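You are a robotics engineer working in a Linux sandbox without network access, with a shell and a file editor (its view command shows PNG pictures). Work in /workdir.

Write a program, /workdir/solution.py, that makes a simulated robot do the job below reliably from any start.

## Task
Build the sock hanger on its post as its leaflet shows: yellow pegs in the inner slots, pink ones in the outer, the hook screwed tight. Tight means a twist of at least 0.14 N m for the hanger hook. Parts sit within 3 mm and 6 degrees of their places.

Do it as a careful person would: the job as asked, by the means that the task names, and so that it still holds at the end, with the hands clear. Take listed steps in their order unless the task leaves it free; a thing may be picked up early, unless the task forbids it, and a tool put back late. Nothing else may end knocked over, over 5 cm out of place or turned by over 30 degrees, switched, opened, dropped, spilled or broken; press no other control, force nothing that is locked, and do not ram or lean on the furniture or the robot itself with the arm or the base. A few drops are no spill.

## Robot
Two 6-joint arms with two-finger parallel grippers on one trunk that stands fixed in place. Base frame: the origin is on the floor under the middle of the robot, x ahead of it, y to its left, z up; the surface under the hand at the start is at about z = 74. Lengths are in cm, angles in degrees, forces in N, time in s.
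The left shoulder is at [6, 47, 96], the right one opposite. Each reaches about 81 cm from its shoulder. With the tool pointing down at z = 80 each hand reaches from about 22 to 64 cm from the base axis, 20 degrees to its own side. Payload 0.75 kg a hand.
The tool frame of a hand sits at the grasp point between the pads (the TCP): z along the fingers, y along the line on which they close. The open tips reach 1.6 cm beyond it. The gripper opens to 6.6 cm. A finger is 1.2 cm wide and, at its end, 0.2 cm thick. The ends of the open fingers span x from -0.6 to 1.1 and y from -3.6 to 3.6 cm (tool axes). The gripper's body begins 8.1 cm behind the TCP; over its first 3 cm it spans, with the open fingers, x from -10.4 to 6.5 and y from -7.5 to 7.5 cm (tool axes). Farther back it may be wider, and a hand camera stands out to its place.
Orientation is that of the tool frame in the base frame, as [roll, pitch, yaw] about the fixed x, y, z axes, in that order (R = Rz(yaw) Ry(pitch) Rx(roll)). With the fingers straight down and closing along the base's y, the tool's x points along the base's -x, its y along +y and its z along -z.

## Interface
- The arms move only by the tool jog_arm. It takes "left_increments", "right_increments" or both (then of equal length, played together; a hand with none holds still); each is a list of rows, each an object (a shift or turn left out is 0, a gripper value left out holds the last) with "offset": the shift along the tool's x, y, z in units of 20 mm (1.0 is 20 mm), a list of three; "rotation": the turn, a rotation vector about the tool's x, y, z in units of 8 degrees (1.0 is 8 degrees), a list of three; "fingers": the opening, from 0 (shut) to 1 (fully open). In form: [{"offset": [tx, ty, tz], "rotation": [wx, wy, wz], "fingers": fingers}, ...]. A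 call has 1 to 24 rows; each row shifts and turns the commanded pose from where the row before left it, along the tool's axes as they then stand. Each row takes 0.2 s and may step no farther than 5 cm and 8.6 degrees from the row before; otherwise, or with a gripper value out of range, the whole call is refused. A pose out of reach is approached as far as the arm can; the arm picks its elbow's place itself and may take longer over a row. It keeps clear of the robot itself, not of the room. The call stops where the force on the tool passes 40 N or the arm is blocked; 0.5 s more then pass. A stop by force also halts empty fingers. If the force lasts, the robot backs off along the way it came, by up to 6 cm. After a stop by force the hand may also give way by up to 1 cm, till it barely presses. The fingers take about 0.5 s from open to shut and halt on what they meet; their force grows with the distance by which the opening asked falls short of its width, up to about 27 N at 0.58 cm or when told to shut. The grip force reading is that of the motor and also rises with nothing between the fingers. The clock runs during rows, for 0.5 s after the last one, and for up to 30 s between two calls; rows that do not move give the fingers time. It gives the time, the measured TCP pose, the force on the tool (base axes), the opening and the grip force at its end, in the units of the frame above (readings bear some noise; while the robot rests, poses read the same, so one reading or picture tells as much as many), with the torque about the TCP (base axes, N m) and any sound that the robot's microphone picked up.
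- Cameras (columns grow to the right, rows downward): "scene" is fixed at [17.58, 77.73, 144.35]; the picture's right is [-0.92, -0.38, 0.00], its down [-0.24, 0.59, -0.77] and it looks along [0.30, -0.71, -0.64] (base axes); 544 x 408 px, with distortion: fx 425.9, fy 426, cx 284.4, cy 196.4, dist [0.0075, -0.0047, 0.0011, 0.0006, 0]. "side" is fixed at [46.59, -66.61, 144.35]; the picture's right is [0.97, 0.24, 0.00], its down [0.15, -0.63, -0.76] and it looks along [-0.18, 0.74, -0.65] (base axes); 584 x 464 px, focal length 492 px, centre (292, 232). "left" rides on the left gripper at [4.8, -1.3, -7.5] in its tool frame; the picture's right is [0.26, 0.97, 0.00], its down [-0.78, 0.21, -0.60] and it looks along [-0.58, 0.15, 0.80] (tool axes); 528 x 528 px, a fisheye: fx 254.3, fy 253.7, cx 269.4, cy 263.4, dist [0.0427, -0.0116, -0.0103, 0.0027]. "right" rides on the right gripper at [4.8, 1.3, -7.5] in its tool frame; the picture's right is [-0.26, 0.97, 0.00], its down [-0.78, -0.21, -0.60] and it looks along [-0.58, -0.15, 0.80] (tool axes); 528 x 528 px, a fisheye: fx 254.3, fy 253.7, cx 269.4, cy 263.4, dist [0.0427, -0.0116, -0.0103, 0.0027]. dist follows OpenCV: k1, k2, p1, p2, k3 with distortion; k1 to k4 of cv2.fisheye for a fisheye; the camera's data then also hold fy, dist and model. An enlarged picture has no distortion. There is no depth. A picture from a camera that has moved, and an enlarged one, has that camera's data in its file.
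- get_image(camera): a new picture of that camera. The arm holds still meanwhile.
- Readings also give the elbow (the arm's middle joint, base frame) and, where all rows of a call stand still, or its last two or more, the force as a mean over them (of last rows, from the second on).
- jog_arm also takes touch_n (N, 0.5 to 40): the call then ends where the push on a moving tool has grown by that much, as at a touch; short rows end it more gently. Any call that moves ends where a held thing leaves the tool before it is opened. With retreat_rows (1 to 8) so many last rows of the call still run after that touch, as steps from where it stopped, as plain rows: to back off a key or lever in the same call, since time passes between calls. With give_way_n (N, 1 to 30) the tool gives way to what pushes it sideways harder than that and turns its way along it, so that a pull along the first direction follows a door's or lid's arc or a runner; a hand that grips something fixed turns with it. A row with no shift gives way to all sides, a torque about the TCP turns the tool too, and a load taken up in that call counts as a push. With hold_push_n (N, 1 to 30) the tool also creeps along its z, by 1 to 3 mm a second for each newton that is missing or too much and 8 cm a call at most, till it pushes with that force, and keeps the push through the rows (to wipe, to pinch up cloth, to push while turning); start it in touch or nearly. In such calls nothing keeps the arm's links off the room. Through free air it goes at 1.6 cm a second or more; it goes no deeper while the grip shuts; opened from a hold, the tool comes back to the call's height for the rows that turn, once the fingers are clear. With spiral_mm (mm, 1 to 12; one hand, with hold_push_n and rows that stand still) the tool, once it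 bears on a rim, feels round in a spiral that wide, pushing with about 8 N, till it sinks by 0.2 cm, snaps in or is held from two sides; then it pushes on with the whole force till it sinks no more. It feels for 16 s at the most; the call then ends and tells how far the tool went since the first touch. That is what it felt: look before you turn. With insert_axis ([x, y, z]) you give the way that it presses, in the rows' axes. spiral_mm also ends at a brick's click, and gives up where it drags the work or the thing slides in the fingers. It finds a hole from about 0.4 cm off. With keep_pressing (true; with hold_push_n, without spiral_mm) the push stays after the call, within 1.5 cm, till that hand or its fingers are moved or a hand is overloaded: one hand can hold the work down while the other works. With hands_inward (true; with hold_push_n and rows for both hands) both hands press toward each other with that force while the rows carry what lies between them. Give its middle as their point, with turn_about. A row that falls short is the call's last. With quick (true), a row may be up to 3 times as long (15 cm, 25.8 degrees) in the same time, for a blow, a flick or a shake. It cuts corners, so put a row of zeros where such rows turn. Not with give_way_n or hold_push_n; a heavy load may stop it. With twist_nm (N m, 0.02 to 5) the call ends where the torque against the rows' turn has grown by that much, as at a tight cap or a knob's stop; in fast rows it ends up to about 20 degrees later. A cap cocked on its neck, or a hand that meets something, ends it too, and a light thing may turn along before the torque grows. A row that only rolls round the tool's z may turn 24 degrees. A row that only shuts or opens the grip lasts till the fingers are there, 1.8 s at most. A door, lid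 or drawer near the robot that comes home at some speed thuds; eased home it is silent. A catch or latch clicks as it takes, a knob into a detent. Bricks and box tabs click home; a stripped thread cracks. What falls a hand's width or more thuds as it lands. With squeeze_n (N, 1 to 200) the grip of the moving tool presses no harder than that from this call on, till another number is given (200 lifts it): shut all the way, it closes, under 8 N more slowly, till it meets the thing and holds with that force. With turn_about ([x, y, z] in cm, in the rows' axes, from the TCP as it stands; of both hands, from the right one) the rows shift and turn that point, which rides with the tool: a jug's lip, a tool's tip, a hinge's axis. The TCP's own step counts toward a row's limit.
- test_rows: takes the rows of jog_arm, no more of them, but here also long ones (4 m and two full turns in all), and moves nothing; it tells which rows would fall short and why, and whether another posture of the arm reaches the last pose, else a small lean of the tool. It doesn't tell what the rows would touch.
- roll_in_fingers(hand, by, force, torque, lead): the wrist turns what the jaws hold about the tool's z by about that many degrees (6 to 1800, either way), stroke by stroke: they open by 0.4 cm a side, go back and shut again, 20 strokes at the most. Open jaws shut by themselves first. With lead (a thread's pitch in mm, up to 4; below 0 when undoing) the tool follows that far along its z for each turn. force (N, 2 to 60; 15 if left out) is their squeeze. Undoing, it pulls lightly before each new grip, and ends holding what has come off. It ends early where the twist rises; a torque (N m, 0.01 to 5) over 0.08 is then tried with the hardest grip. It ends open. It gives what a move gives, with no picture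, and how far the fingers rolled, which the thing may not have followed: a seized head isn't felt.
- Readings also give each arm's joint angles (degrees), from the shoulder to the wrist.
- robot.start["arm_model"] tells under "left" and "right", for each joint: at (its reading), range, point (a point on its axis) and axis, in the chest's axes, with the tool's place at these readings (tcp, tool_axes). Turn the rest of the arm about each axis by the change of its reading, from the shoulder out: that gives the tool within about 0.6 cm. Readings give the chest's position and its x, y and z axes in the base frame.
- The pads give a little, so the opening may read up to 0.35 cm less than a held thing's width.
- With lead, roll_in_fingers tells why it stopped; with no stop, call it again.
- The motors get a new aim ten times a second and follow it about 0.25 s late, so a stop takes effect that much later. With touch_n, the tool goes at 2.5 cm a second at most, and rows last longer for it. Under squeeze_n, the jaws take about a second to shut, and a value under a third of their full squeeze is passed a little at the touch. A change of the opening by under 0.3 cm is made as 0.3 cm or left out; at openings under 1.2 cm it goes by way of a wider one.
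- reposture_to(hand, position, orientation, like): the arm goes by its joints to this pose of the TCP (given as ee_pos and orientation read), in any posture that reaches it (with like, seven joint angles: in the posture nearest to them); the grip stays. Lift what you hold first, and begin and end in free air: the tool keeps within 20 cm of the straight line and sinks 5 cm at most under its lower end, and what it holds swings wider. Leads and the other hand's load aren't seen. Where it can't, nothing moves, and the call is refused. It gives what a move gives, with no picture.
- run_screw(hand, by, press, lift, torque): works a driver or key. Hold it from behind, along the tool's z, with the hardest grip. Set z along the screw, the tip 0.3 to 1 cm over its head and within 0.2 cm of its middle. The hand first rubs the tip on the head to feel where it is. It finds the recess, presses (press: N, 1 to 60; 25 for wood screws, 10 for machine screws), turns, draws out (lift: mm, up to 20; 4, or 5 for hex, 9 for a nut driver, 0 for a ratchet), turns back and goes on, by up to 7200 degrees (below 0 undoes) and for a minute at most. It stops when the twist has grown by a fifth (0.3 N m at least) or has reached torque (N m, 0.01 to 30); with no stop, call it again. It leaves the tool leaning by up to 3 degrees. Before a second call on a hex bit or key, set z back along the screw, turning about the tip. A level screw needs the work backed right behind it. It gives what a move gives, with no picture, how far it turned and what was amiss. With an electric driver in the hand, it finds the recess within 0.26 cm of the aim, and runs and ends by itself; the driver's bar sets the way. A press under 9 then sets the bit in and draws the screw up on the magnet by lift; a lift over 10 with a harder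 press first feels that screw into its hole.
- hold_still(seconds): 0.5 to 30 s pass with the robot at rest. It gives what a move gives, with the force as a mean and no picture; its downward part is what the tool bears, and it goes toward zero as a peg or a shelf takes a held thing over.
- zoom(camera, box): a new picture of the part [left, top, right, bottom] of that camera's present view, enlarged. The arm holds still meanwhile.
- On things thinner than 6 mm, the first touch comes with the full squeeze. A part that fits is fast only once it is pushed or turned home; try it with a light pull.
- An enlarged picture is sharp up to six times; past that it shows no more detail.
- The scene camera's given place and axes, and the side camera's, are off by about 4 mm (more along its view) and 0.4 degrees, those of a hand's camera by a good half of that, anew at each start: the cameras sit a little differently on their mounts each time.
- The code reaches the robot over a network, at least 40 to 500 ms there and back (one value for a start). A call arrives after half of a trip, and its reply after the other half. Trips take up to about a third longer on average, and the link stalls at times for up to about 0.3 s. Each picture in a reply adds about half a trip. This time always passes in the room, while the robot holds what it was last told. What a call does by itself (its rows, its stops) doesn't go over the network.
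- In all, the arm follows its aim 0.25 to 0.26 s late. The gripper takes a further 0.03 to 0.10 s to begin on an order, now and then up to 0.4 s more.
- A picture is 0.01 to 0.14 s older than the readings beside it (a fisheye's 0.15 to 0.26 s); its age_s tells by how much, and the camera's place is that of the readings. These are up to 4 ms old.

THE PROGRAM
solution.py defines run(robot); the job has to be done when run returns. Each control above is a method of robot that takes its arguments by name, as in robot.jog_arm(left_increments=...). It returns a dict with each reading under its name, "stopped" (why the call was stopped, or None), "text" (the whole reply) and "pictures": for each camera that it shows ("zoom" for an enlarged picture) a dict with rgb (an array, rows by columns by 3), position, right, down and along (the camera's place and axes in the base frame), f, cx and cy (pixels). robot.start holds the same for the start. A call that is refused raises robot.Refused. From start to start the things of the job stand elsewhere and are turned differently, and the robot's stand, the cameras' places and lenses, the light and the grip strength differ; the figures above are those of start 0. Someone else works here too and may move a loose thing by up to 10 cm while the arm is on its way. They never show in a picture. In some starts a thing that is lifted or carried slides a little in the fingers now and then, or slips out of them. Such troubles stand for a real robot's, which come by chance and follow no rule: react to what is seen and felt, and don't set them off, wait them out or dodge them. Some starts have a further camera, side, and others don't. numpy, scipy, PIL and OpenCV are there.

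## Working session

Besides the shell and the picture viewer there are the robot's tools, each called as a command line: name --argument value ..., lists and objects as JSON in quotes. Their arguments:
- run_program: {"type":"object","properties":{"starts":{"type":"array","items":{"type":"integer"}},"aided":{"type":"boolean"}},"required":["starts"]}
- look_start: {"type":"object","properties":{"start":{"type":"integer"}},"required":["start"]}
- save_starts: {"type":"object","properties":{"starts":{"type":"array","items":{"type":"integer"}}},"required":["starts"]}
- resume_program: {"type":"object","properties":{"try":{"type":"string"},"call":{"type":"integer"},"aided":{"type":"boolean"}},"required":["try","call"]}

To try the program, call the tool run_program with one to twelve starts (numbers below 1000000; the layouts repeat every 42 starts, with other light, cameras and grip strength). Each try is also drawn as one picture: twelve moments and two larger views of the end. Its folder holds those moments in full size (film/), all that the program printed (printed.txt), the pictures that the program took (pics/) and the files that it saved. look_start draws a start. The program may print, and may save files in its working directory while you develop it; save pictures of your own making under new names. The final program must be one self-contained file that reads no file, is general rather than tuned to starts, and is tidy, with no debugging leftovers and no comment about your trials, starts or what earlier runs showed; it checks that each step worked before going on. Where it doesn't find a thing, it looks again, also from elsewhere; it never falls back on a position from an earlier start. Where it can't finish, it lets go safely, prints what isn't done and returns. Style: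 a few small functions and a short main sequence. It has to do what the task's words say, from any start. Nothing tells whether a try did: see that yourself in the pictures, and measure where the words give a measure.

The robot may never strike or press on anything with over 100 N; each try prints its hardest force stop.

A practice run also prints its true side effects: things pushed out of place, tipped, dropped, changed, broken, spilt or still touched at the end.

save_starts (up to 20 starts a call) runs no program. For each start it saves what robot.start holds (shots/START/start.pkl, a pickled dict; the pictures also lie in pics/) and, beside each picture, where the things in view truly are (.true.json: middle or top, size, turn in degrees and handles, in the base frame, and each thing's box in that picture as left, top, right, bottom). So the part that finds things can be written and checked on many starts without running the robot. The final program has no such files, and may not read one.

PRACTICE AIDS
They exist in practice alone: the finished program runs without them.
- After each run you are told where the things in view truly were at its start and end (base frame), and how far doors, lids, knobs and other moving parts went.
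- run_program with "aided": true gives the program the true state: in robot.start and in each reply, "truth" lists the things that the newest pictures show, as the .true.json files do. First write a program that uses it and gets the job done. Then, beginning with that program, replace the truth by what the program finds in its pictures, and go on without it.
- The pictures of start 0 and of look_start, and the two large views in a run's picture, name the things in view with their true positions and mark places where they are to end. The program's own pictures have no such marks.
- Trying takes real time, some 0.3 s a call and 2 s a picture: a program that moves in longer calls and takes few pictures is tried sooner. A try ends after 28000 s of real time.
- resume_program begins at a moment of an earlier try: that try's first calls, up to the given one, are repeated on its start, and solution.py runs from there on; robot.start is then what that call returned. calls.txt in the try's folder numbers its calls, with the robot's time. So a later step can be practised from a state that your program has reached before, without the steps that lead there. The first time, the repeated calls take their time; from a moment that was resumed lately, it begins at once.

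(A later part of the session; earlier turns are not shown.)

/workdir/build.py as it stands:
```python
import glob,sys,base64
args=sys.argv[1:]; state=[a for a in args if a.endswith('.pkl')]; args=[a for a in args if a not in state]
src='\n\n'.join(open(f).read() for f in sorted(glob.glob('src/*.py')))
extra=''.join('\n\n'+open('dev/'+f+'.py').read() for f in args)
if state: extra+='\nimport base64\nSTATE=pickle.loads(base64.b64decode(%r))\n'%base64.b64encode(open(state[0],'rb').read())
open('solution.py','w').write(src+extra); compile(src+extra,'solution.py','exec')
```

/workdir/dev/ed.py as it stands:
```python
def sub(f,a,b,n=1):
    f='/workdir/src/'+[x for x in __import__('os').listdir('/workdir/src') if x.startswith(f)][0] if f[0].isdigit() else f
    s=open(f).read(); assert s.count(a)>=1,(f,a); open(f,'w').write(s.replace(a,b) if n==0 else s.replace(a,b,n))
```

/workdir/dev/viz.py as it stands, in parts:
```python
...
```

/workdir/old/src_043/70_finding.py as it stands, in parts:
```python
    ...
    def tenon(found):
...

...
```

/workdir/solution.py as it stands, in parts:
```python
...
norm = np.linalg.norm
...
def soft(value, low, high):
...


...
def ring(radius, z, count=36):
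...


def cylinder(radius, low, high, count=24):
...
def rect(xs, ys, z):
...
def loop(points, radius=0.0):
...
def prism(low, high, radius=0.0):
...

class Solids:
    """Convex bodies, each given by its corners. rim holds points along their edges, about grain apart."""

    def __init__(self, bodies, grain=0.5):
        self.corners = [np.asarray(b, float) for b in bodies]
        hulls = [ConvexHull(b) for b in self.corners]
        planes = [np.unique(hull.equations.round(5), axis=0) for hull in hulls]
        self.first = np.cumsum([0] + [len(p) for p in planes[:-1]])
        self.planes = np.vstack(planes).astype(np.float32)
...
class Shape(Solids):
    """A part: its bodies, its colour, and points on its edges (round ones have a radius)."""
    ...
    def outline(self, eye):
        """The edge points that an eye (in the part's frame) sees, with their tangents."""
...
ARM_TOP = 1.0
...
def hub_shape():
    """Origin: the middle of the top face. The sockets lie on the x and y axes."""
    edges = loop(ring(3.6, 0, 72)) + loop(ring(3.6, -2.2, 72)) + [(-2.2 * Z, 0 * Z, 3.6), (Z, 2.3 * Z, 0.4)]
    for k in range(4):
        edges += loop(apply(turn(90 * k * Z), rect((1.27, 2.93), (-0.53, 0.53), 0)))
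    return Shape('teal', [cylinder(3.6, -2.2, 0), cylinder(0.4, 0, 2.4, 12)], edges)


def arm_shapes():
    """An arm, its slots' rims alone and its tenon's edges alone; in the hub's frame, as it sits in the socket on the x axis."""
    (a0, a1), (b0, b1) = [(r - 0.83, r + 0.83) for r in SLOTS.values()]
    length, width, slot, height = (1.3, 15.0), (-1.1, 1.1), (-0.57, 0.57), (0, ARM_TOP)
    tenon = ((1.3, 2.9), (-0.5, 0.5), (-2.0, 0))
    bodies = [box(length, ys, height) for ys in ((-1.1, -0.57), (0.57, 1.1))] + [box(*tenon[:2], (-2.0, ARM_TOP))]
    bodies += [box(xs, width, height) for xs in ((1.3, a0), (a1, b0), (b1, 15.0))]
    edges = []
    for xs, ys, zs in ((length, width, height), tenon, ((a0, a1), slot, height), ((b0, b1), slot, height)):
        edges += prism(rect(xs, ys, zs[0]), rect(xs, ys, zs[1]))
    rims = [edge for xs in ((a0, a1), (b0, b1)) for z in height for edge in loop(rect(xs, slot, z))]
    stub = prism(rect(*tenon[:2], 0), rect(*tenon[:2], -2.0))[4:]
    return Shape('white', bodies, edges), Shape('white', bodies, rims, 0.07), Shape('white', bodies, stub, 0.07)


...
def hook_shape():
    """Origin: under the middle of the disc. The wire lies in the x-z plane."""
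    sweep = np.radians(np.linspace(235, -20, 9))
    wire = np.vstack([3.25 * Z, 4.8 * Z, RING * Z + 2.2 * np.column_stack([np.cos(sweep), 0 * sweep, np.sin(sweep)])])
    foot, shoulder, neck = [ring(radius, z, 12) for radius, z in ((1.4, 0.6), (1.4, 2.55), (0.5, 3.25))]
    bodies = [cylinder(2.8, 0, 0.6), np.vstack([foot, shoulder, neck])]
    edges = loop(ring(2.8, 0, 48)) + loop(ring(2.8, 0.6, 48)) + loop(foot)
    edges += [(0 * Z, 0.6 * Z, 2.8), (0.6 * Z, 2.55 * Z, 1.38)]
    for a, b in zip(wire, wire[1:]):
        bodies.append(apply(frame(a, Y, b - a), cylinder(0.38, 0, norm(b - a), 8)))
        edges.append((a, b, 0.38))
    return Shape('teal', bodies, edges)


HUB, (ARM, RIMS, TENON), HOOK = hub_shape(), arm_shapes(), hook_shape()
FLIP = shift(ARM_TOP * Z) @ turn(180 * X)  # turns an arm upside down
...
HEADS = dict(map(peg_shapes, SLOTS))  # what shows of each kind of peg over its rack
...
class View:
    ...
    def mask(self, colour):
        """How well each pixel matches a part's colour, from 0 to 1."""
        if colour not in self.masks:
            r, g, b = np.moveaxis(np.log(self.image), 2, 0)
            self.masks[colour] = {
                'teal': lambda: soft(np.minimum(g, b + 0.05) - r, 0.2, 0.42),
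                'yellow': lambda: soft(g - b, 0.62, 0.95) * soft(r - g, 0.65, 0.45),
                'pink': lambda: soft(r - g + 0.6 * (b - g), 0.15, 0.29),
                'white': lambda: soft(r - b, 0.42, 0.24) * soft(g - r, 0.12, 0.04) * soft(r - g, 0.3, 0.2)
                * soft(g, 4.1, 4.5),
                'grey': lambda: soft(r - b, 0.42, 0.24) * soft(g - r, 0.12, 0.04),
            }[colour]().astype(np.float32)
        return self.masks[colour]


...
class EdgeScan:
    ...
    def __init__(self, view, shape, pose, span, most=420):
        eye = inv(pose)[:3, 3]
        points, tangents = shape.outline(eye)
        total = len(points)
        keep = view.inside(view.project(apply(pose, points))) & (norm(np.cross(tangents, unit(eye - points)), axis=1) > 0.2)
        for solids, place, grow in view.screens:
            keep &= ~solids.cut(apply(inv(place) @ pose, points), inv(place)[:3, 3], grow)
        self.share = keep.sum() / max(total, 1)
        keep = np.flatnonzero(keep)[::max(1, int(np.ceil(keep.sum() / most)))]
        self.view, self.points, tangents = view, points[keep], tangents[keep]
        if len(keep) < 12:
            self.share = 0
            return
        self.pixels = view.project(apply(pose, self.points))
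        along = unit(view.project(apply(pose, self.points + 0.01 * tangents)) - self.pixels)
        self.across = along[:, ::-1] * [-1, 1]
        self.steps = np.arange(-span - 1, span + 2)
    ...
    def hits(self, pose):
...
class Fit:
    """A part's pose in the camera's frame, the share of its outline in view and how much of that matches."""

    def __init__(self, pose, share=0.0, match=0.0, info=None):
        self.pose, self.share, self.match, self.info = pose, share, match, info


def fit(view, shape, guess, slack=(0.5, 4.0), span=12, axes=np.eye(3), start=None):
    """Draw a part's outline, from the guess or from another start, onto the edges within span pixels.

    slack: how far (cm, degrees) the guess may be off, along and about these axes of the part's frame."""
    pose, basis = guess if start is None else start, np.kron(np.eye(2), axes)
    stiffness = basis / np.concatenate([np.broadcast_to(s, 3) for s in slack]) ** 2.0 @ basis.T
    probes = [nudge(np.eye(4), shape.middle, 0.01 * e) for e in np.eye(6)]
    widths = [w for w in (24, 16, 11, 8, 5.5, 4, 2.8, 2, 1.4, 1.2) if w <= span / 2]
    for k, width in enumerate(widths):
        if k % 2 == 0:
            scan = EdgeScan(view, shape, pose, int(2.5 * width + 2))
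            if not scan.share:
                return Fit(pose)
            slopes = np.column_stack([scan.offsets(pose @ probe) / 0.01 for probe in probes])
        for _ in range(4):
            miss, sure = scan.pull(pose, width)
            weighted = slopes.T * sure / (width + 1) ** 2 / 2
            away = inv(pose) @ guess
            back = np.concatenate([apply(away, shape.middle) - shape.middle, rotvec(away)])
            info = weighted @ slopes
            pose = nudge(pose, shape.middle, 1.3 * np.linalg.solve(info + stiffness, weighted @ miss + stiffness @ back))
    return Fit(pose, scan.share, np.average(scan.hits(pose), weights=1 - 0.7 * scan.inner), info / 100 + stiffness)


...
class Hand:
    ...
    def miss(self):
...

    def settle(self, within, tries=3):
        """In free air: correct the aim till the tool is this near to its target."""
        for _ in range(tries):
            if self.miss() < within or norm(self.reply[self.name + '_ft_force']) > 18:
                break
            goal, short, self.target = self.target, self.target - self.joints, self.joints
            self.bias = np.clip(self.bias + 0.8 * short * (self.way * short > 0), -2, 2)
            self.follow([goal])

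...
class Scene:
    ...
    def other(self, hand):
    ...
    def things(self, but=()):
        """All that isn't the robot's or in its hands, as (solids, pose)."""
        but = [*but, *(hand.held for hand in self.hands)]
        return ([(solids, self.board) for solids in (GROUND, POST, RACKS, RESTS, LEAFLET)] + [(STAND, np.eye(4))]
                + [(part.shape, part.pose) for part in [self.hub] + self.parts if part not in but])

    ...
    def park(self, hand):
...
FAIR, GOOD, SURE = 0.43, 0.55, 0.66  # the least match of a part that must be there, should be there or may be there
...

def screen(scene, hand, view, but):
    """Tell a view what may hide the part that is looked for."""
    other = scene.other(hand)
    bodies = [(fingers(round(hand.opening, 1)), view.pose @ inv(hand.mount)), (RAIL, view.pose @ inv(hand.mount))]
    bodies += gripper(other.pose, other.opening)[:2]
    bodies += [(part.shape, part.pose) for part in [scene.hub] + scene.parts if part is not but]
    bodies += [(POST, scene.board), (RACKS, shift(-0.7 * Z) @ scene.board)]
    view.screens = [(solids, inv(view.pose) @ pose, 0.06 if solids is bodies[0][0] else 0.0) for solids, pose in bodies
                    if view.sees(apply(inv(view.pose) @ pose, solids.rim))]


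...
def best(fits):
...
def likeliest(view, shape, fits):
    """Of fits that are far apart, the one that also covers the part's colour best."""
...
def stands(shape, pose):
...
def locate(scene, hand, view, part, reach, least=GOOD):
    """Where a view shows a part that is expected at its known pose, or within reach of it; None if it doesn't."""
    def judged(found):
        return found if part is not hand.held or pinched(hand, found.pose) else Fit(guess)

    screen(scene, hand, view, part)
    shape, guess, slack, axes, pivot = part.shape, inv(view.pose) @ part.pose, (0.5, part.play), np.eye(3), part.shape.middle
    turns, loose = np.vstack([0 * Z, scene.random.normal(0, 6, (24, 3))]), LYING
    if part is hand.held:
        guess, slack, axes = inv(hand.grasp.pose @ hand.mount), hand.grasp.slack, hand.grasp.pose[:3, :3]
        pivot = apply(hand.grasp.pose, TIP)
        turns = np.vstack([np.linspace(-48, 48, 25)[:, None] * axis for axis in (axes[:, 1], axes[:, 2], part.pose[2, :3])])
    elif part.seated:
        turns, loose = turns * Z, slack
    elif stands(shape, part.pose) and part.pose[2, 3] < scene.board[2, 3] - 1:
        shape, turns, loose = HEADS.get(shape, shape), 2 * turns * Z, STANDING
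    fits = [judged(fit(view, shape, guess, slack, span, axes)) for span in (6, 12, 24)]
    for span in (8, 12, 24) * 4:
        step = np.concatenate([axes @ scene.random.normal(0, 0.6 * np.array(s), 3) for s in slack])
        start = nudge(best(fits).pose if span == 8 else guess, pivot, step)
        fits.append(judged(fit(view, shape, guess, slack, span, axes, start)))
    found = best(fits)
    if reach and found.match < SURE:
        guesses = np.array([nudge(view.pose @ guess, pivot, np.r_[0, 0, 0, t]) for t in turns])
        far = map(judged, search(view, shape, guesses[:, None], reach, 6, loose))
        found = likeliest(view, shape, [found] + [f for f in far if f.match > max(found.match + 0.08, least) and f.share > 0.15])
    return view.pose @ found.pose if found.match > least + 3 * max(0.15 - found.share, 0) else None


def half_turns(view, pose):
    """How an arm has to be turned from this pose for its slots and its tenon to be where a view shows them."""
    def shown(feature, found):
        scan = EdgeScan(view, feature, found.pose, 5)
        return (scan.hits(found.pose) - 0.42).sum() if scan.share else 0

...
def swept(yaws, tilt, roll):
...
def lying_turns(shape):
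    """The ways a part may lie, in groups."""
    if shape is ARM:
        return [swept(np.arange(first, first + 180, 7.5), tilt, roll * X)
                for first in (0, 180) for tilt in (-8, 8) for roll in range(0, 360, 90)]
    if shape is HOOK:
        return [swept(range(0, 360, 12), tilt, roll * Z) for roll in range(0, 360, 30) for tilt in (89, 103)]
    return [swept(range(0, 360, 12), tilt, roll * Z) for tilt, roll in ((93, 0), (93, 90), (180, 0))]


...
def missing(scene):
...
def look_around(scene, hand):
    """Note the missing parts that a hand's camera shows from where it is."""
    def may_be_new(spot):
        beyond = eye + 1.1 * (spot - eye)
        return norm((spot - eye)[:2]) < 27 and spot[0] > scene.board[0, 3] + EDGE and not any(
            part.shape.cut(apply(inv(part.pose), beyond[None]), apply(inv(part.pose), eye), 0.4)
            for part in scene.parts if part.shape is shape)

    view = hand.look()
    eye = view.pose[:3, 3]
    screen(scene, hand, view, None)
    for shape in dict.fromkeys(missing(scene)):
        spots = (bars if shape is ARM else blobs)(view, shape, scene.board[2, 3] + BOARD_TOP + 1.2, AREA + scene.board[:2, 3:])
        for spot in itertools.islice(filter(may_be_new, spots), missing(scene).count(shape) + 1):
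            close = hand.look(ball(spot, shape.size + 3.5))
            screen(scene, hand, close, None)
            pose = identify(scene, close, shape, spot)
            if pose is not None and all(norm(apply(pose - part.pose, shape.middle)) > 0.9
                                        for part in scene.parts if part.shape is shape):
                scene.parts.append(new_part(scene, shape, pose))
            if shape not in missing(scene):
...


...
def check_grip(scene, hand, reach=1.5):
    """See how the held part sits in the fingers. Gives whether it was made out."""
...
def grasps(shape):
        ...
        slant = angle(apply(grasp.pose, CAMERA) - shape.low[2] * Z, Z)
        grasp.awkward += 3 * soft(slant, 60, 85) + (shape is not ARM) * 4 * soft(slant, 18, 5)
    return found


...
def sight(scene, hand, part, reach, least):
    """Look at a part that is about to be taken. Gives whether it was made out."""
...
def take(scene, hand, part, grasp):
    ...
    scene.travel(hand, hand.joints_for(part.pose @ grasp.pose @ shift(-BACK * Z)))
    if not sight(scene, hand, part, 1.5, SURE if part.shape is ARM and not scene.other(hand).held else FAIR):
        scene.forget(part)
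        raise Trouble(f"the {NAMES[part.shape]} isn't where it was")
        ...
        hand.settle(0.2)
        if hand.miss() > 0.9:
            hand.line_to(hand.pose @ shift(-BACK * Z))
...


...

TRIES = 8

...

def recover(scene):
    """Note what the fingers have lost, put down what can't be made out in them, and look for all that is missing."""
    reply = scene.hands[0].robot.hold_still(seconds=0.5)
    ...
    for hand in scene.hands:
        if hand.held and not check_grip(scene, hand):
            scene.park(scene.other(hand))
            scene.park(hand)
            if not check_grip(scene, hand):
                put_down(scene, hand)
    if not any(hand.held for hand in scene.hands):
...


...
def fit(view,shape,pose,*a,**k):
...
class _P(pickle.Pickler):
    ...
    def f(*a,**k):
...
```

```bash
cd /workdir; cat > dev/e48.py <<'EOF'
exec(open('/workdir/dev/ed.py').read())
# 1
sub('20','''def arm_shapes():
    """An arm, its slots' rims alone and its tenon's edges alone; in the hub's frame, as it sits in the socket on the x axis."""
''','''def arm_shapes():
    """An arm; its slots' rims alone; its tenon's edges alone; and the arm with the hub and the hook's foot.

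    All in the hub's frame, with the arm in the socket on the x axis."""
''')
sub('20','''    edges = []
    for xs, ys, zs in ((length, width, height), tenon, ((a0, a1), slot, height), ((b0, b1), slot, height)):
        edges += prism(rect(xs, ys, zs[0]), rect(xs, ys, zs[1]))
    rims = [edge for xs in ((a0, a1), (b0, b1)) for z in height for edge in loop(rect(xs, slot, z))]
    stub = prism(rect(*tenon[:2], 0), rect(*tenon[:2], -2.0))[4:]
    return Shape('white', bodies, edges), Shape('white', bodies, rims, 0.07), Shape('white', bodies, stub, 0.07)
''','''    bar, stub, inner, outer = [prism(rect(xs, ys, zs[0]), rect(xs, ys, zs[1])) for xs, ys, zs in (
        (length, width, height), tenon, ((a0, a1), slot, height), ((b0, b1), slot, height))]
    discs, nut = ((3.6, -2.2, 0), (2.8, ARM_TOP, ARM_TOP + 0.6)), cylinder(1.3, ARM_TOP + 0.6, ARM_TOP + 2.55)
    return (Shape('white', bodies, bar + stub + inner + outer), Shape('white', bodies, inner[:8] + outer[:8], 0.07),
            Shape('white', bodies, stub[:4] + stub[8:], 0.07),
            Shape('white or teal', bodies + [cylinder(*disc) for disc in discs] + [nut],
                  bar + inner + outer + [edge for disc in discs for edge in drum(*disc)]))
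''')
sub('10','''class Solids:''','''def drum(radius, low, high, count=72):
    return loop(ring(radius, low, count)) + loop(ring(radius, high, count)) + [(low * Z, high * Z, radius)]


class Solids:''')
sub('20','''    edges = loop(ring(3.6, 0, 72)) + loop(ring(3.6, -2.2, 72)) + [(-2.2 * Z, 0 * Z, 3.6), (Z, 2.3 * Z, 0.4)]
''','''    edges = drum(3.6, -2.2, 0) + [(Z, 2.3 * Z, 0.4)]
''')
sub('20','''    edges = loop(ring(2.8, 0, 48)) + loop(ring(2.8, 0.6, 48)) + loop(foot)
    edges += [(0 * Z, 0.6 * Z, 2.8), (0.6 * Z, 2.55 * Z, 1.38)]
''','''    edges = drum(2.8, 0, 0.6, 48) + loop(foot) + [(0.6 * Z, 2.55 * Z, 1.38)]
''')
sub('20','(ARM, RIMS, TENON), HOOK','(ARM, RIMS, TENON, SPOKE), HOOK')
sub('30','''                'grey': lambda''','''                'white or teal': lambda: np.maximum(self.mask('white'), self.mask('teal')),
                'grey': lambda''')
sub('70','''def screen(scene, hand, view, but):
    """Tell a view what may hide the part that is looked for."""''','''def screen(scene, hand, view, *but):
    """Tell a view what may hide the parts that are looked for."""''')
sub('70','if part is not but]','if part not in but]')
sub('75','screen(scene, hand, view, None)','screen(scene, hand, view)')
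sub('75','screen(scene, hand, close, None)','screen(scene, hand, close)')
sub('70','''    elif part.seated:
        turns, loose = turns * Z, slack
''','''    elif part.seated:
        turns, loose = turns * Z, slack
        if shape is ARM:  # alone, its outline could slide along itself
            shape = SPOKE
            screen(scene, hand, view, part, scene.hub, *(other for other in scene.parts if other.shape is HOOK))
''')
sub('70','''        found = likeliest(view, shape, [found] + [f for f in far if f.match > max(found.match + 0.08, least) and f.share > 0.15])
    return view.pose @ found.pose if found.match > least + 3 * max(0.15 - found.share, 0) else None
''','''        found = likeliest(view, shape, [found] + [
            f for f in far if f.match > max(found.match + 0.08, least) and f.share > 0.15 and f.evidence > found.evidence])
    if found.match <= least + 3 * max(0.15 - found.share, 0):
        return None
    if shape is SPOKE:  # the arm has some play in its socket
        screen(scene, hand, view, part)
        found = best(fit(view, ARM, found.pose, ((0.03, 0.3, 0.3), part.play), span) for span in (6, 12, 24))
    return view.pose @ found.pose
''')
# 2
sub('30','''        self.share = keep.sum() / max(total, 1)
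''','''        self.count, self.share = keep.sum(), keep.sum() / max(total, 1)
''')
sub('30','''    """A part's pose in the camera's frame, the share of its outline in view and how much of that matches."""

    def __init__(self, pose, share=0.0, match=0.0, info=None):
        self.pose, self.share, self.match, self.info = pose, share, match, info
''','''    """A part's pose in the camera's frame, the share of its outline in view and how much of that matches.

    evidence also grows with the length of that outline."""

    def __init__(self, pose, share=0.0, count=0, match=0.0, info=None):
        self.pose, self.share, self.match, self.info = pose, share, match, info
        self.evidence = count * (match - 0.3)
''')
sub('30','''    return Fit(pose, scan.share, np.average(scan.hits(pose), weights=1 - 0.7 * scan.inner), info / 100 + stiffness)
''','''    match = np.average(scan.hits(pose), weights=1 - 0.7 * scan.inner)
    return Fit(pose, scan.share, scan.count, match, info / 100 + stiffness)
''')
# 3
sub('80','''        grasp.awkward += 3 * soft(slant, 60, 85) + (shape is not ARM) * 4 * soft(slant, 18, 5)
''','''        end_on = soft(slant, 18, 5)
        grasp.awkward += 3 * soft(slant, 60, 85) + (shape is not ARM) * 4 * end_on
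        grasp.risk += (shape in HEADS) * end_on
''')
# 4
sub('90','TRIES = 8','TRIES = 12')
sub('90','''def recover(scene):
    """Note what the fingers have lost, put down what can't be made out in them, and look for all that is missing."""''','''def recover(scene, afresh):
    """Note what the fingers have lost, put down what can't be made out in them, and look for all that is missing.

    afresh: put down whatever they hold."""''')
sub('90','''        if hand.held and not check_grip(scene, hand):
            scene.park(scene.other(hand))
            scene.park(hand)
            if not check_grip(scene, hand):
''','''        if hand.held and (afresh or not check_grip(scene, hand)):
            scene.park(scene.other(hand))
            scene.park(hand)
            if not check_grip(scene, hand) or afresh:
''')
sub('90','recover(scene)\n','recover(scene, attempt % 4 == 0)\n')
# 5
sub('75','''    return [swept(range(0, 360, 12), tilt, roll * Z) for tilt, roll in ((93, 0), (93, 90), (180, 0))]
''','''    return [swept(range(first, first + 120, 12), tilt, roll * Z)
            for first in (0, 120, 240) for tilt, roll in ((93, 0), (93, 90), (180, 0))]
''')
sub('85','''    if not sight(scene, hand, part, 1.5, SURE if part.shape is ARM and not scene.other(hand).held else FAIR):
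''','''    plain = part.shape is HOOK or stands(part.shape, part.pose) or scene.other(hand).held
    if not sight(scene, hand, part, 1.5, FAIR if plain else SURE):
''')
# 6
sub('50','''    def settle(self''','''    def presses(self):
        return norm(self.reply[self.name + '_ft_force']) > 18

    def settle(self''')
sub('50',"if self.miss() < within or norm(self.reply[self.name + '_ft_force']) > 18:","if self.miss() < within or self.presses():")
sub('85','if hand.miss() > 0.9:','if hand.miss() > 0.9 or back and hand.presses():')
EOF
python dev/e48.py; grep -n "Fit(" src/*; python build.py; cat dev/env.py; python - <<'EOF'
import sys
exec(open('/workdir/solution.py').read())
new={k:globals()[k] for k in ('ARM','RIMS','TENON','HUB','HOOK')}
old={}
import glob
exec('\n\n'.join(open(f).read() for f in sorted(glob.glob('/workdir/old/src_044/*.py'))),old)
for k,s in new.items():
    a,b=s.points,old[k].points
    print(k,a.shape,b.shape,a.shape==b.shape and np.allclose(a[np.lexsort(a.round(4).T)],b[np.lexsort(b.round(4).T)]))
print(SPOKE.points.shape)
EOF
```

```text
src/30_vision.py:149:                return Fit(pose)
src/30_vision.py:159:    return Fit(pose, scan.share, scan.count, match, info / 100 + stiffness)
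src/70_finding.py:177:        return found if part is not hand.held or pinched(hand, found.pose) else Fit(guess)
import glob,pickle,time,json,sys
for f in sorted(glob.glob('src/*.py'))+['dev/viz.py']: exec(compile(open(f).read(),f,'exec'))
def P(r,h):
    T=shift(r[h+'_ee_pos']); T[:3,:3]=Rotation.from_euler('xyz',r[h+'_orientation'],degrees=True).as_matrix(); return T
ARM (828, 3) (828, 3) True
RIMS (320, 3) (320, 3) True
TENON (190, 3) (190, 3) True
HUB (498, 3) (498, 3) True
HOOK (574, 3) (574, 3) True
(1316, 3)
```

```bash
cd /workdir; python build.py hooks x18; mkdir -p old/src_048; cp src/* old/src_048/
```

```text
(no output)
```

run_program --starts '[219,306,210,308,309,310,311,312,313,314,315,316]' --aided true

```text
start 219: the program ran to its end; ended at 1846 s after 864 calls; force stops 0; side effects: none; picture: runs/048_start219/film.png
truly, at the start (base frame, cm): hanger arm middle [67.3, 46.1, 75.0], turned -174.0 degrees; hanger arm middle [34.8, 23.8, 75.1], turned -129.0 degrees; hanger arm middle [45.9, 41.0, 76.8], turned -105.0 degrees; hanger arm middle [53.7, 25.1, 75.5], turned 45.0 degrees; yellow peg middle [57.7, -10.0, 79.0], turned -90.0 degrees; yellow peg middle [57.7, -20.0, 79.0], turned -90.0 degrees; yellow peg middle [49.7, -25.0, 79.0], turned -90.0 degrees; yellow peg middle [49.7, -15.0, 79.0], turned -90.0 degrees; pink peg middle [57.7, -15.0, 79.0], turned -90.0 degrees; pink peg middle [57.7, -25.0, 79.0], turned -90.0 degrees; pink peg middle [49.7, -10.0, 79.0], turned -90.0 degrees; pink peg middle [49.7, -20.0, 79.0], turned -90.0 degrees; hanger hook middle [42.6, -14.1, 77.5], turned 164.0 degrees; hanger hub middle [50.2, 11.0, 83.4], turned -45.0 degrees; sock hanger board middle [50.7, 11.0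, 77.8], turned -90.0 degrees; new impeller middle [58.9, -67.0, 75.2], turned -90.0 degrees
truly, at the end (base frame, cm): hanger arm middle [44.3, 5.2, 84.0], turned -134.0 degrees; hanger arm middle [55.7, 16.9, 84.0], turned 46.0 degrees; hanger arm middle [44.2, 16.8, 84.0], turned 136.0 degrees; hanger arm middle [55.8, 5.3, 84.0], turned -44.0 degrees; yellow peg middle [55.3, 16.6, 83.2], turned 46.0 degrees; yellow peg middle [55.5, 5.5, 83.2], turned -44.0 degrees; yellow peg middle [44.5, 16.5, 83.2], turned -46.0 degrees; yellow peg middle [44.6, 5.5, 83.2], turned -134.0 degrees; pink peg middle [59.2, 20.5, 83.2], turned 46.0 degrees; pink peg middle [40.7, 1.5, 83.2], turned -134.0 degrees; pink peg middle [40.5, 20.3, 83.2], turned -44.0 degrees; pink peg middle [59.4, 1.8, 83.2], turned -45.0 degrees; hanger hook middle [50.0, 11.0, 90.6], turned 142.0 degrees; hanger hub middle [50.0, 11.0, 83.4], turned -45.0 degrees
4144 cpu 317 real 2891

start 306: the program ran to its end; ended at 1731 s after 925 calls; force stops 0; side effects: none; picture: runs/048_start306/film.png
truly, at the start (base frame, cm): hanger arm middle [67.0, 30.5, 75.1], turned -5.0 degrees; hanger arm middle [41.0, 21.3, 76.0], turned -83.0 degrees; hanger arm middle [56.6, 20.5, 76.0], turned -107.0 degrees; hanger arm middle [41.4, -3.8, 75.5], turned -109.0 degrees; yellow peg middle [57.7, -25.0, 79.0], turned -90.0 degrees; yellow peg middle [57.7, -35.0, 79.0], turned -90.0 degrees; yellow peg middle [49.7, -40.0, 79.0], turned -90.0 degrees; yellow peg middle [49.7, -30.0, 79.0], turned -90.0 degrees; pink peg middle [57.7, -30.0, 79.0], turned -90.0 degrees; pink peg middle [57.7, -40.0, 79.0], turned -90.0 degrees; pink peg middle [49.7, -25.0, 79.0], turned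 -90.0 degrees; pink peg middle [49.7, -35.0, 79.0], turned -90.0 degrees; hanger hook middle [44.8, -33.5, 77.5], turned -36.0 degrees; hanger hub middle [50.2, -4.0, 83.4], turned -45.0 degrees; sock hanger board middle [50.7, -4.0, 77.8], turned -90.0 degrees
truly, at the end (base frame, cm): hanger arm middle [44.4, 1.8, 84.0], turned 135.0 degrees; hanger arm middle [44.4, -9.7, 84.0], turned -135.0 degrees; hanger arm middle [55.9, 1.8, 84.0], turned 46.0 degrees; hanger arm middle [55.9, -9.8, 84.0], turned -45.0 degrees; yellow peg middle [55.6, 1.5, 83.2], turned 45.0 degrees; yellow peg middle [55.6, -9.5, 83.2], turned -45.0 degrees; yellow peg middle [44.7, 1.5, 83.2], turned -45.0 degrees; yellow peg middle [44.6, -9.5, 83.2], turned -135.0 degrees; pink peg middle [59.5, 5.4, 83.2], turned 45.0 degrees; pink peg middle [59.4, -13.4, 83.2], turned -46.0 degrees; pink peg middle [40.8, 5.4, 83.2], turned -45.0 degrees; pink peg middle [40.8, -13.3, 83.2], turned -135.0 degrees; hanger hook middle [50.2, -4.0, 90.6], turned -58.0 degrees
4144 cpu 343 real 2776

start 210: the program ran to its end; ended at 1454 s after 799 calls; force stops 0; side effects: none; picture: runs/048_start210/film.png
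truly, at the start (base frame, cm): hanger arm middle [53.8, 14.0, 75.5], turned -101.0 degrees; hanger arm middle [42.1, 14.5, 75.5], turned 168.0 degrees; hanger arm middle [47.4, 27.7, 75.8], turned 146.0 degrees; hanger arm middle [29.2, 35.3, 76.8], turned -90.0 degrees; yellow peg middle [47.7, -15.0, 79.0], turned -90.0 degrees; yellow peg middle [47.7, -25.0, 79.0], turned -90.0 degrees; yellow peg middle [39.7, -30.0, 79.0], turned -90.0 degrees; yellow peg middle [39.7, -20.0, 79.0], turned -90.0 degrees; pink peg middle [47.7, -20.0, 79.0], turned -90.0 degrees; pink peg middle [47.7, -30.0, 79.0], turned -90.0 degrees; pink peg middle [39.7, -15.0, 79.0], turned -90.0 degrees; pink peg middle [39.7, -25.0, 79.0], turned -90.0 degrees; hanger hook middle [30.7, -19.0, 80.0], turned -90.0 degrees; hanger hub middle [40.2, 6.0, 83.4], turned -45.0 degrees; sock hanger board middle [40.7, 6.0, 77.8], turned -90.0 degrees; sock hanger leaflet middle [69.1, 11.8, 87.3], turned -93.0 degrees
truly, at the end (base frame, cm): hanger arm middle [46.0, 0.3, 84.0], turned -45.0 degrees; hanger arm middle [46.0, 11.8, 84.0], turned 45.0 degrees; hanger arm middle [34.4, 0.2, 84.0], turned -134.0 degrees; hanger arm middle [34.3, 11.7, 84.0], turned 136.0 degrees; yellow peg middle [45.8, 11.4, 83.2], turned 45.0 degrees; yellow peg middle [45.7, 0.5, 83.2], turned -45.0 degrees; yellow peg middle [34.8, 0.4, 83.2], turned 45.0 degrees; yellow peg middle [34.6, 11.4, 83.2], turned 136.0 degrees; pink peg middle [49.6, 15.3, 83.2], turned 45.0 degrees; pink peg middle [30.9, -3.4, 83.2], turned 45.0 degrees; pink peg middle [49.6, -3.3, 83.2], turned -47.0 degrees; pink peg middle [30.7, 15.2, 83.2], turned -44.0 degrees; hanger hook middle [40.2, 6.0, 90.6], turned 160.0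 degrees; hanger hub middle [40.2, 6.0, 83.4], turned -45.0 degrees
4144 cpu 352 real 2558

start 308: the program ran to its end; ended at 1413 s after 889 calls; force stops 0; side effects: none; picture: runs/048_start308/film.png
truly, at the start (base frame, cm): hanger arm middle [56.4, 20.4, 75.5], turned -71.0 degrees; hanger arm middle [52.0, 39.8, 75.5], turned -1.0 degrees; hanger arm middle [59.8, 52.2, 75.1], turned 83.0 degrees; hanger arm middle [37.9, 32.9, 76.0], turned 35.0 degrees; yellow peg middle [57.7, -10.0, 79.0], turned -90.0 degrees; yellow peg middle [57.7, -20.0, 79.0], turned -90.0 degrees; yellow peg middle [49.7, -25.0, 79.0], turned -90.0 degrees; yellow peg middle [49.7, -15.0, 79.0], turned -90.0 degrees; pink peg middle [57.7, -15.0, 79.0], turned -90.0 degrees; pink peg middle [57.7, -25.0, 79.0], turned -90.0 degrees; pink peg middle [49.7, -10.0, 79.0], turned -90.0 degrees; pink peg middle [49.7, -20.0, 79.0], turned -90.0 degrees; hanger hook middle [43.3, -17.5, 77.5], turned -21.0 degrees; hanger hub middle [50.2, 11.0, 83.4], turned -45.0 degrees; sock hanger board middle [50.7, 11.0, 77.8], turned -90.0 degrees; new impeller middle [58.9, -67.0, 75.2], turned -90.0 degrees
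truly, at the end (base frame, cm): hanger arm middle [55.6, 5.0, 84.0], turned -47.0 degrees; hanger arm middle [55.8, 16.7, 84.0], turned 45.0 degrees; hanger arm middle [44.1, 5.2, 84.0], turned -136.0 degrees; hanger arm middle [44.3, 16.8, 84.0], turned 134.0 degrees; yellow peg middle [55.5, 16.3, 83.2], turned 45.0 degrees; yellow peg middle [55.3, 5.2, 83.2], turned -46.0 degrees; yellow peg middle [44.6, 16.5, 83.2], turned -46.0 degrees; yellow peg middle [44.4, 5.5, 83.2], turned -137.0 degrees; pink peg middle [59.4, 20.2, 83.2], turned 45.0 degrees; pink peg middle [40.4, 1.7, 83.2], turned -135.0 degrees; pink peg middle [40.8, 20.4, 83.2], turned -44.0 degrees; pink peg middle [59.0, 1.3, 83.2], turned -47.0 degrees; hanger hook middle [50.0, 10.9, 90.6], turned -60.0 degrees; hanger hub middle [50.0, 10.9, 83.4], turned -46.0 degrees
4144 cpu 336 real 2569

start 309: the program ran to its end; ended at 1607 s after 927 calls; force stops 0; side effects: none; picture: runs/048_start309/film.png
truly, at the start (base frame, cm): hanger arm middle [36.7, 15.9, 75.5], turned -178.0 degrees; hanger arm middle [44.8, 7.4, 75.5], turned -10.0 degrees; hanger arm middle [52.7, 18.6, 76.0], turned 86.0 degrees; hanger arm middle [32.0, -5.7, 75.5], turned -118.0 degrees; yellow peg middle [47.7, -25.0, 79.0], turned -90.0 degrees; yellow peg middle [47.7, -35.0, 79.0], turned -90.0 degrees; yellow peg middle [39.7, -40.0, 79.0], turned -90.0 degrees; yellow peg middle [39.7, -30.0, 79.0], turned -90.0 degrees; pink peg middle [47.7, -30.0, 79.0], turned -90.0 degrees; pink peg middle [47.7, -40.0, 79.0], turned -90.0 degrees; pink peg middle [39.7, -25.0, 79.0], turned -90.0 degrees; pink peg middle [39.7, -35.0, 79.0], turned -90.0 degrees; hanger hook middle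 [32.8, -26.8, 77.5], turned 37.0 degrees
truly, at the end (base frame, cm): hanger arm middle [34.5, 1.8, 84.0], turned 135.0 degrees; hanger arm middle [46.1, 1.8, 84.0], turned 45.0 degrees; hanger arm middle [34.4, -9.7, 84.0], turned -135.0 degrees; hanger arm middle [45.9, -9.9, 84.0], turned -46.0 degrees; yellow peg middle [45.8, 1.5, 83.2], turned 42.0 degrees; yellow peg middle [45.6, -9.6, 83.2], turned -45.0 degrees; yellow peg middle [34.7, -9.5, 83.2], turned 44.0 degrees; yellow peg middle [34.8, 1.6, 83.2], turned -45.0 degrees; pink peg middle [30.8, -13.3, 83.2], turned 45.0 degrees; pink peg middle [49.5, -13.6, 83.2], turned -46.0 degrees; pink peg middle [31.0, 5.4, 83.2], turned -45.0 degrees; pink peg middle [49.5, 5.3, 83.2], turned -135.0 degrees; hanger hook middle [40.3, -4.0, 90.6], turned -39.0 degrees; hanger hub middle [40.3, -4.0, 83.4], turned -45.0 degrees
4144 cpu 381 real 2776

start 310: the program ran to its end; ended at 1561 s after 802 calls; force stops 0; side effects: none; picture: runs/048_start310/film.png
truly, at the start (base frame, cm): hanger arm middle [49.5, 32.2, 76.8], turned -42.0 degrees; hanger arm middle [35.2, 29.2, 76.8], turned -87.0 degrees; hanger arm middle [34.3, 8.4, 75.5], turned -109.0 degrees; hanger arm middle [46.6, 14.0, 75.5], turned -122.0 degrees; yellow peg middle [52.7, -20.0, 79.0], turned -90.0 degrees; yellow peg middle [52.7, -30.0, 79.0], turned -90.0 degrees; yellow peg middle [44.7, -35.0, 79.0], turned -90.0 degrees; yellow peg middle [44.7, -25.0, 79.0], turned -90.0 degrees; pink peg middle [52.7, -25.0, 79.0], turned -90.0 degrees; pink peg middle [52.7, -35.0, 79.0], turned -90.0 degrees; pink peg middle [44.7, -20.0, 79.0], turned -90.0 degrees; pink peg middle [44.7, -30.0,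 79.0], turned -90.0 degrees; hanger hook middle [31.8, -18.9, 76.0], turned 102.0 degrees; hanger hub middle [45.2, 1.0, 83.4], turned -45.0 degrees; sock hanger board middle [45.7, 1.0, 77.8], turned -90.0 degrees
truly, at the end (base frame, cm): hanger arm middle [39.4, -4.8, 84.0], turned -135.0 degrees; hanger arm middle [51.0, 6.8, 84.0], turned 45.0 degrees; hanger arm middle [39.4, 6.8, 84.0], turned 135.0 degrees; hanger arm middle [51.0, -4.7, 84.0], turned -45.0 degrees; yellow peg middle [39.6, 6.5, 83.2], turned -43.0 degrees; yellow peg middle [50.7, -4.5, 83.2], turned -45.0 degrees; yellow peg middle [39.6, -4.5, 83.2], turned 46.0 degrees; yellow peg middle [50.8, 6.5, 83.2], turned 46.0 degrees; pink peg middle [35.8, -8.4, 83.2], turned 45.0 degrees; pink peg middle [54.6, -8.4, 83.2], turned -45.0 degrees; pink peg middle [54.6, 10.3, 83.2], turned -135.0 degrees; pink peg middle [35.8, 10.2, 83.2], turned -44.0 degrees; hanger hook middle [45.2, 1.0, 90.6], turned 136.0 degrees
4144 cpu 352 real 2652

start 311: the program ran to its end; ended at 1523 s after 915 calls; force stops 0; side effects: none; picture: runs/048_start311/film.png
truly, at the start (base frame, cm): hanger arm middle [56.5, 16.2, 76.4], turned 88.0 degrees; hanger arm middle [45.4, -2.3, 75.5], turned -154.0 degrees; hanger arm middle [46.0, 21.8, 76.8], turned 116.0 degrees; hanger arm middle [43.4, 7.9, 75.5], turned 6.0 degrees; yellow peg middle [57.7, -30.0, 79.0], turned -90.0 degrees; yellow peg middle [57.7, -40.0, 79.0], turned -90.0 degrees; yellow peg middle [49.7, -45.0, 79.0], turned -90.0 degrees; yellow peg middle [49.7, -35.0, 79.0], turned -90.0 degrees; pink peg middle [57.7, -35.0, 79.0], turned -90.0 degrees; pink peg middle [57.7, -45.0, 79.0], turned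 -90.0 degrees; pink peg middle [49.7, -30.0, 79.0], turned -90.0 degrees; pink peg middle [49.7, -40.0, 79.0], turned -90.0 degrees; hanger hook middle [33.4, -32.9, 76.9], turned 129.0 degrees; hanger hub middle [50.2, -9.0, 83.4], turned -45.0 degrees; sock hanger board middle [50.7, -9.0, 77.8], turned -90.0 degrees
truly, at the end (base frame, cm): hanger arm middle [44.2, -14.8, 84.0], turned -135.0 degrees; hanger arm middle [55.8, -3.2, 84.0], turned 45.0 degrees; hanger arm middle [44.2, -3.3, 84.0], turned 135.0 degrees; hanger arm middle [55.8, -14.8, 84.0], turned -45.0 degrees; yellow peg middle [55.5, -14.6, 83.2], turned -44.0 degrees; yellow peg middle [44.6, -14.5, 83.2], turned -135.0 degrees; yellow peg middle [44.5, -3.6, 83.2], turned -45.0 degrees; yellow peg middle [55.5, -3.5, 83.2], turned 45.0 degrees; pink peg middle [59.3, 0.4, 83.2], turned 45.0 degrees; pink peg middle [59.3, -18.4, 83.2], turned -43.0 degrees; pink peg middle [40.7, -18.4, 83.2], turned 44.0 degrees; pink peg middle [40.6, 0.3, 83.2], turned -45.0 degrees; hanger hook middle [50.0, -9.0, 90.6], turned 134.0 degrees; hanger hub middle [50.0, -9.0, 83.4], turned -45.0 degrees
4144 cpu 354 real 2630

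start 312: the program ran to its end; ended at 1573 s after 882 calls; force stops 0; side effects: none; picture: runs/048_start312/film.png
truly, at the start (base frame, cm): hanger arm middle [54.3, 21.8, 75.5], turned 31.0 degrees; hanger arm middle [50.7, 37.2, 76.0], turned 99.0 degrees; hanger arm middle [39.0, 25.0, 75.5], turned -85.0 degrees; hanger arm middle [35.2, 34.6, 76.4], turned -6.0 degrees; yellow peg middle [52.7, -15.0, 79.0], turned -90.0 degrees; yellow peg middle [52.7, -25.0, 79.0], turned -90.0 degrees; yellow peg middle [44.7, -30.0, 79.0], turned -90.0 degrees; yellow peg middle [44.7, -20.0, 79.0], turned -90.0 degrees; pink peg middle [52.7, -20.0, 79.0], turned -90.0 degrees; pink peg middle [52.7, -30.0, 79.0], turned -90.0 degrees; pink peg middle [44.7, -15.0, 79.0], turned -90.0 degrees; pink peg middle [44.7, -25.0, 79.0], turned -90.0 degrees; hanger hook middle [30.6, -12.1, 76.0], turned 111.0 degrees; hanger hub middle [45.2, 6.0, 83.4], turned -45.0 degrees; sock hanger board middle [45.7, 6.0, 77.8], turned -90.0 degrees
truly, at the end (base frame, cm): hanger arm middle [51.0, 0.2, 84.0], turned -44.0 degrees; hanger arm middle [39.3, 11.6, 84.0], turned 136.0 degrees; hanger arm middle [50.8, 11.8, 84.0], turned 46.0 degrees; hanger arm middle [39.5, 0.1, 84.0], turned -134.0 degrees; yellow peg middle [39.6, 11.4, 83.2], turned -41.0 degrees; yellow peg middle [50.7, 0.4, 83.2], turned -44.0 degrees; yellow peg middle [50.6, 11.4, 83.2], turned 46.0 degrees; yellow peg middle [39.7, 0.3, 83.2], turned -135.0 degrees; pink peg middle [54.3, 15.4, 83.2], turned 46.0 degrees; pink peg middle [35.9, -3.6, 83.2], turned 46.0 degrees; pink peg middle [54.7, -3.4, 83.2], turned -45.0 degrees; pink peg middle [35.6, 15.1, 83.2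], turned -44.0 degrees; hanger hook middle [45.2, 5.9, 90.6], turned -89.0 degrees; hanger hub middle [45.2, 5.9, 83.4], turned -44.0 degrees
4144 cpu 360 real 2693

start 313: the program ran to its end; ended at 1375 s after 826 calls; force stops 0; side effects: none; picture: runs/048_start313/film.png
truly, at the start (base frame, cm): hanger arm middle [62.2, 26.8, 76.5], turned -169.0 degrees; hanger arm middle [47.2, 12.0, 75.5], turned -68.0 degrees; hanger arm middle [45.3, 35.2, 75.1], turned 81.0 degrees; hanger arm middle [33.0, 14.9, 75.5], turned -68.0 degrees; yellow peg middle [52.7, -25.0, 79.0], turned -90.0 degrees; yellow peg middle [52.7, -35.0, 79.0], turned -90.0 degrees; yellow peg middle [44.7, -40.0, 79.0], turned -90.0 degrees; yellow peg middle [44.7, -30.0, 79.0], turned -90.0 degrees; pink peg middle [52.7, -30.0, 79.0], turned -90.0 degrees; pink peg middle [52.7, -40.0, 79.0], turned -90.0 degrees; pink peg middle [44.7, -25.0, 79.0], turned -90.0 degrees; pink peg middle [44.7, -35.0, 79.0], turned -90.0 degrees; hanger hook middle [36.5, -30.8, 77.5], turned 126.0 degrees; hanger hub middle [45.2, -4.0, 83.4], turned -45.0 degrees; sock hanger board middle [45.7, -4.0, 77.8], turned -90.0 degrees
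truly, at the end (base frame, cm): hanger arm middle [50.9, 1.9, 84.0], turned 46.0 degrees; hanger arm middle [51.1, -9.6, 84.0], turned -44.0 degrees; hanger arm middle [39.5, -9.8, 84.0], turned -134.0 degrees; hanger arm middle [39.3, 1.7, 84.0], turned 136.0 degrees; yellow peg middle [39.5, 1.4, 83.2], turned -44.0 degrees; yellow peg middle [50.8, -9.3, 83.2], turned -45.0 degrees; yellow peg middle [50.6, 1.6, 83.2], turned 45.0 degrees; yellow peg middle [39.8, -9.5, 83.2], turned 45.0 degrees; pink peg middle [35.6, 5.1, 83.2], turned -44.0 degrees; pink peg middle [54.7, -13.2, 83.2], turned -44.0 degrees; pink peg middle [36.0, -13.3, 83.2], turned -134.0 degrees; pink peg middle [54.4, 5.5, 83.2], turned 45.0 degrees; hanger hook middle [45.1, -4.0, 90.6], turned -57.0 degrees
4144 cpu 331 real 2484

start 314: the program ran to its end; ended at 1606 s after 908 calls; force stops 0; side effects: none; picture: runs/048_start314/film.png
truly, at the start (base frame, cm): hanger arm middle [60.9, 26.9, 76.0], turned -48.0 degrees; hanger arm middle [43.5, 10.8, 75.5], turned -20.0 degrees; hanger arm middle [43.6, 37.3, 76.4], turned 95.0 degrees; hanger arm middle [34.5, 20.0, 75.5], turned -12.0 degrees; yellow peg middle [52.7, -20.0, 79.0], turned -90.0 degrees; yellow peg middle [52.7, -30.0, 79.0], turned -90.0 degrees; yellow peg middle [44.7, -35.0, 79.0], turned -90.0 degrees; yellow peg middle [44.7, -25.0, 79.0], turned -90.0 degrees; pink peg middle [52.7, -25.0, 79.0], turned -90.0 degrees; pink peg middle [52.7, -35.0, 79.0], turned -90.0 degrees; pink peg middle [44.7, -20.0, 79.0], turned -90.0 degrees; pink peg middle [44.7, -30.0, 79.0], turned -90.0 degrees; hanger hook middle [30.2, -22.9, 77.5], turned 97.0 degrees; hanger hub middle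 [45.2, 1.0, 83.4], turned -45.0 degrees; sock hanger board middle [45.7, 1.0, 77.8], turned -90.0 degrees
truly, at the end (base frame, cm): hanger arm middle [51.1, 6.7, 84.0], turned 44.0 degrees; hanger arm middle [50.8, -4.9, 84.0], turned -46.0 degrees; hanger arm middle [39.2, -4.6, 84.0], turned -137.0 degrees; hanger arm middle [39.5, 6.9, 84.0], turned 134.0 degrees; yellow peg middle [39.5, -4.4, 83.2], turned 44.0 degrees; yellow peg middle [50.5, -4.7, 83.2], turned -46.0 degrees; yellow peg middle [50.8, 6.4, 83.2], turned 44.0 degrees; yellow peg middle [39.8, 6.6, 83.2], turned -46.0 degrees; pink peg middle [54.3, -8.7, 83.2], turned -46.0 degrees; pink peg middle [35.6, -8.1, 83.2], turned -137.0 degrees; pink peg middle [54.7, 10.1, 83.2], turned -136.0 degrees; pink peg middle [36.0, 10.6, 83.2], turned -46.0 degrees; hanger hook middle [45.2, 1.0, 90.6], turned -19.0 degrees
4144 cpu 365 real 2670

start 315: the program ran to its end; ended at 1475 s after 817 calls; force stops 0; side effects: none; picture: runs/048_start315/film.png
truly, at the start (base frame, cm): hanger arm middle [65.2, 28.1, 76.4], turned -82.0 degrees; hanger arm middle [58.4, 10.9, 75.5], turned 11.0 degrees; hanger arm middle [41.3, 7.3, 75.5], turned -163.0 degrees; hanger arm middle [30.1, 29.2, 75.5], turned 98.0 degrees; yellow peg middle [57.7, -25.0, 79.0], turned -90.0 degrees; yellow peg middle [57.7, -35.0, 79.0], turned -90.0 degrees; yellow peg middle [49.7, -40.0, 79.0], turned -90.0 degrees; yellow peg middle [49.7, -30.0, 79.0], turned -90.0 degrees; pink peg middle [57.7, -30.0, 79.0], turned -90.0 degrees; pink peg middle [57.7, -40.0, 79.0], turned -90.0 degrees; pink peg middle [49.7, -25.0, 79.0], turned -90.0 degrees; pink peg middle [49.7, -35.0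, 79.0], turned -90.0 degrees; hanger hook middle [36.9, -31.0, 77.5], turned -152.0 degrees; hanger hub middle [50.2, -4.0, 83.4], turned -45.0 degrees; sock hanger board middle [50.7, -4.0, 77.8], turned -90.0 degrees
truly, at the end (base frame, cm): hanger arm middle [55.8, 1.8, 84.0], turned 46.0 degrees; hanger arm middle [56.0, -9.8, 84.0], turned -45.0 degrees; hanger arm middle [44.3, 1.7, 84.0], turned 136.0 degrees; hanger arm middle [44.4, -9.9, 84.0], turned -134.0 degrees; yellow peg middle [55.6, 1.5, 83.2], turned 46.0 degrees; yellow peg middle [55.7, -9.5, 83.2], turned -45.0 degrees; yellow peg middle [44.6, 1.4, 83.2], turned -44.0 degrees; yellow peg middle [44.7, -9.5, 83.2], turned 44.0 degrees; pink peg middle [40.9, -13.5, 83.2], turned 46.0 degrees; pink peg middle [59.6, -13.3, 83.2], turned -46.0 degrees; pink peg middle [59.3, 5.4, 83.2], turned 47.0 degrees; pink peg middle [40.6, 5.1, 83.2], turned -45.0 degrees; hanger hook middle [50.2, -4.0, 90.6], turned -15.0 degrees
4144 cpu 324 real 2533

start 316: the program ran to its end; ended at 1538 s after 919 calls; force stops 0; side effects: none; picture: runs/048_start316/film.png
truly, at the start (base frame, cm): hanger arm middle [62.7, 49.9, 75.1], turned 120.0 degrees; hanger arm middle [59.4, 25.9, 75.5], turned -88.0 degrees; hanger arm middle [35.0, 26.4, 76.0], turned -120.0 degrees; hanger arm middle [69.3, 37.0, 75.1], turned -21.0 degrees; yellow peg middle [57.7, -10.0, 79.0], turned -90.0 degrees; yellow peg middle [57.7, -20.0, 79.0], turned -90.0 degrees; yellow peg middle [49.7, -25.0, 79.0], turned -90.0 degrees; yellow peg middle [49.7, -15.0, 79.0], turned -90.0 degrees; pink peg middle [57.7, -15.0, 79.0], turned -90.0 degrees; pink peg middle [57.7, -25.0, 79.0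], turned -90.0 degrees; pink peg middle [49.7, -10.0, 79.0], turned -90.0 degrees; pink peg middle [49.7, -20.0, 79.0], turned -90.0 degrees; hanger hook middle [35.3, -12.3, 76.1], turned -45.0 degrees; hanger hub middle [50.2, 11.0, 83.4], turned -45.0 degrees; sock hanger board middle [50.7, 11.0, 77.8], turned -90.0 degrees
truly, at the end (base frame, cm): hanger arm middle [44.4, 5.3, 84.0], turned -136.0 degrees; hanger arm middle [55.9, 5.2, 84.0], turned -46.0 degrees; hanger arm middle [56.2, 16.7, 84.0], turned 44.0 degrees; hanger arm middle [44.5, 16.9, 84.0], turned 135.0 degrees; yellow peg middle [55.9, 16.4, 83.2], turned 44.0 degrees; yellow peg middle [55.6, 5.4, 83.2], turned -47.0 degrees; yellow peg middle [44.8, 16.5, 83.2], turned -45.0 degrees; yellow peg middle [44.7, 5.6, 83.2], turned -135.0 degrees; pink peg middle [59.8, 20.2, 83.2], turned 44.0 degrees; pink peg middle [40.8, 1.7, 83.2], turned -136.0 degrees; pink peg middle [59.4, 1.4, 83.2], turned -44.0 degrees; pink peg middle [41.0, 20.4, 83.2], turned -45.0 degrees; hanger hook middle [50.3, 11.0, 90.6], turned 40.0 degrees; hanger hub middle [50.3, 11.0, 83.4], turned -46.0 degrees
4144 cpu 371 real 2680
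```

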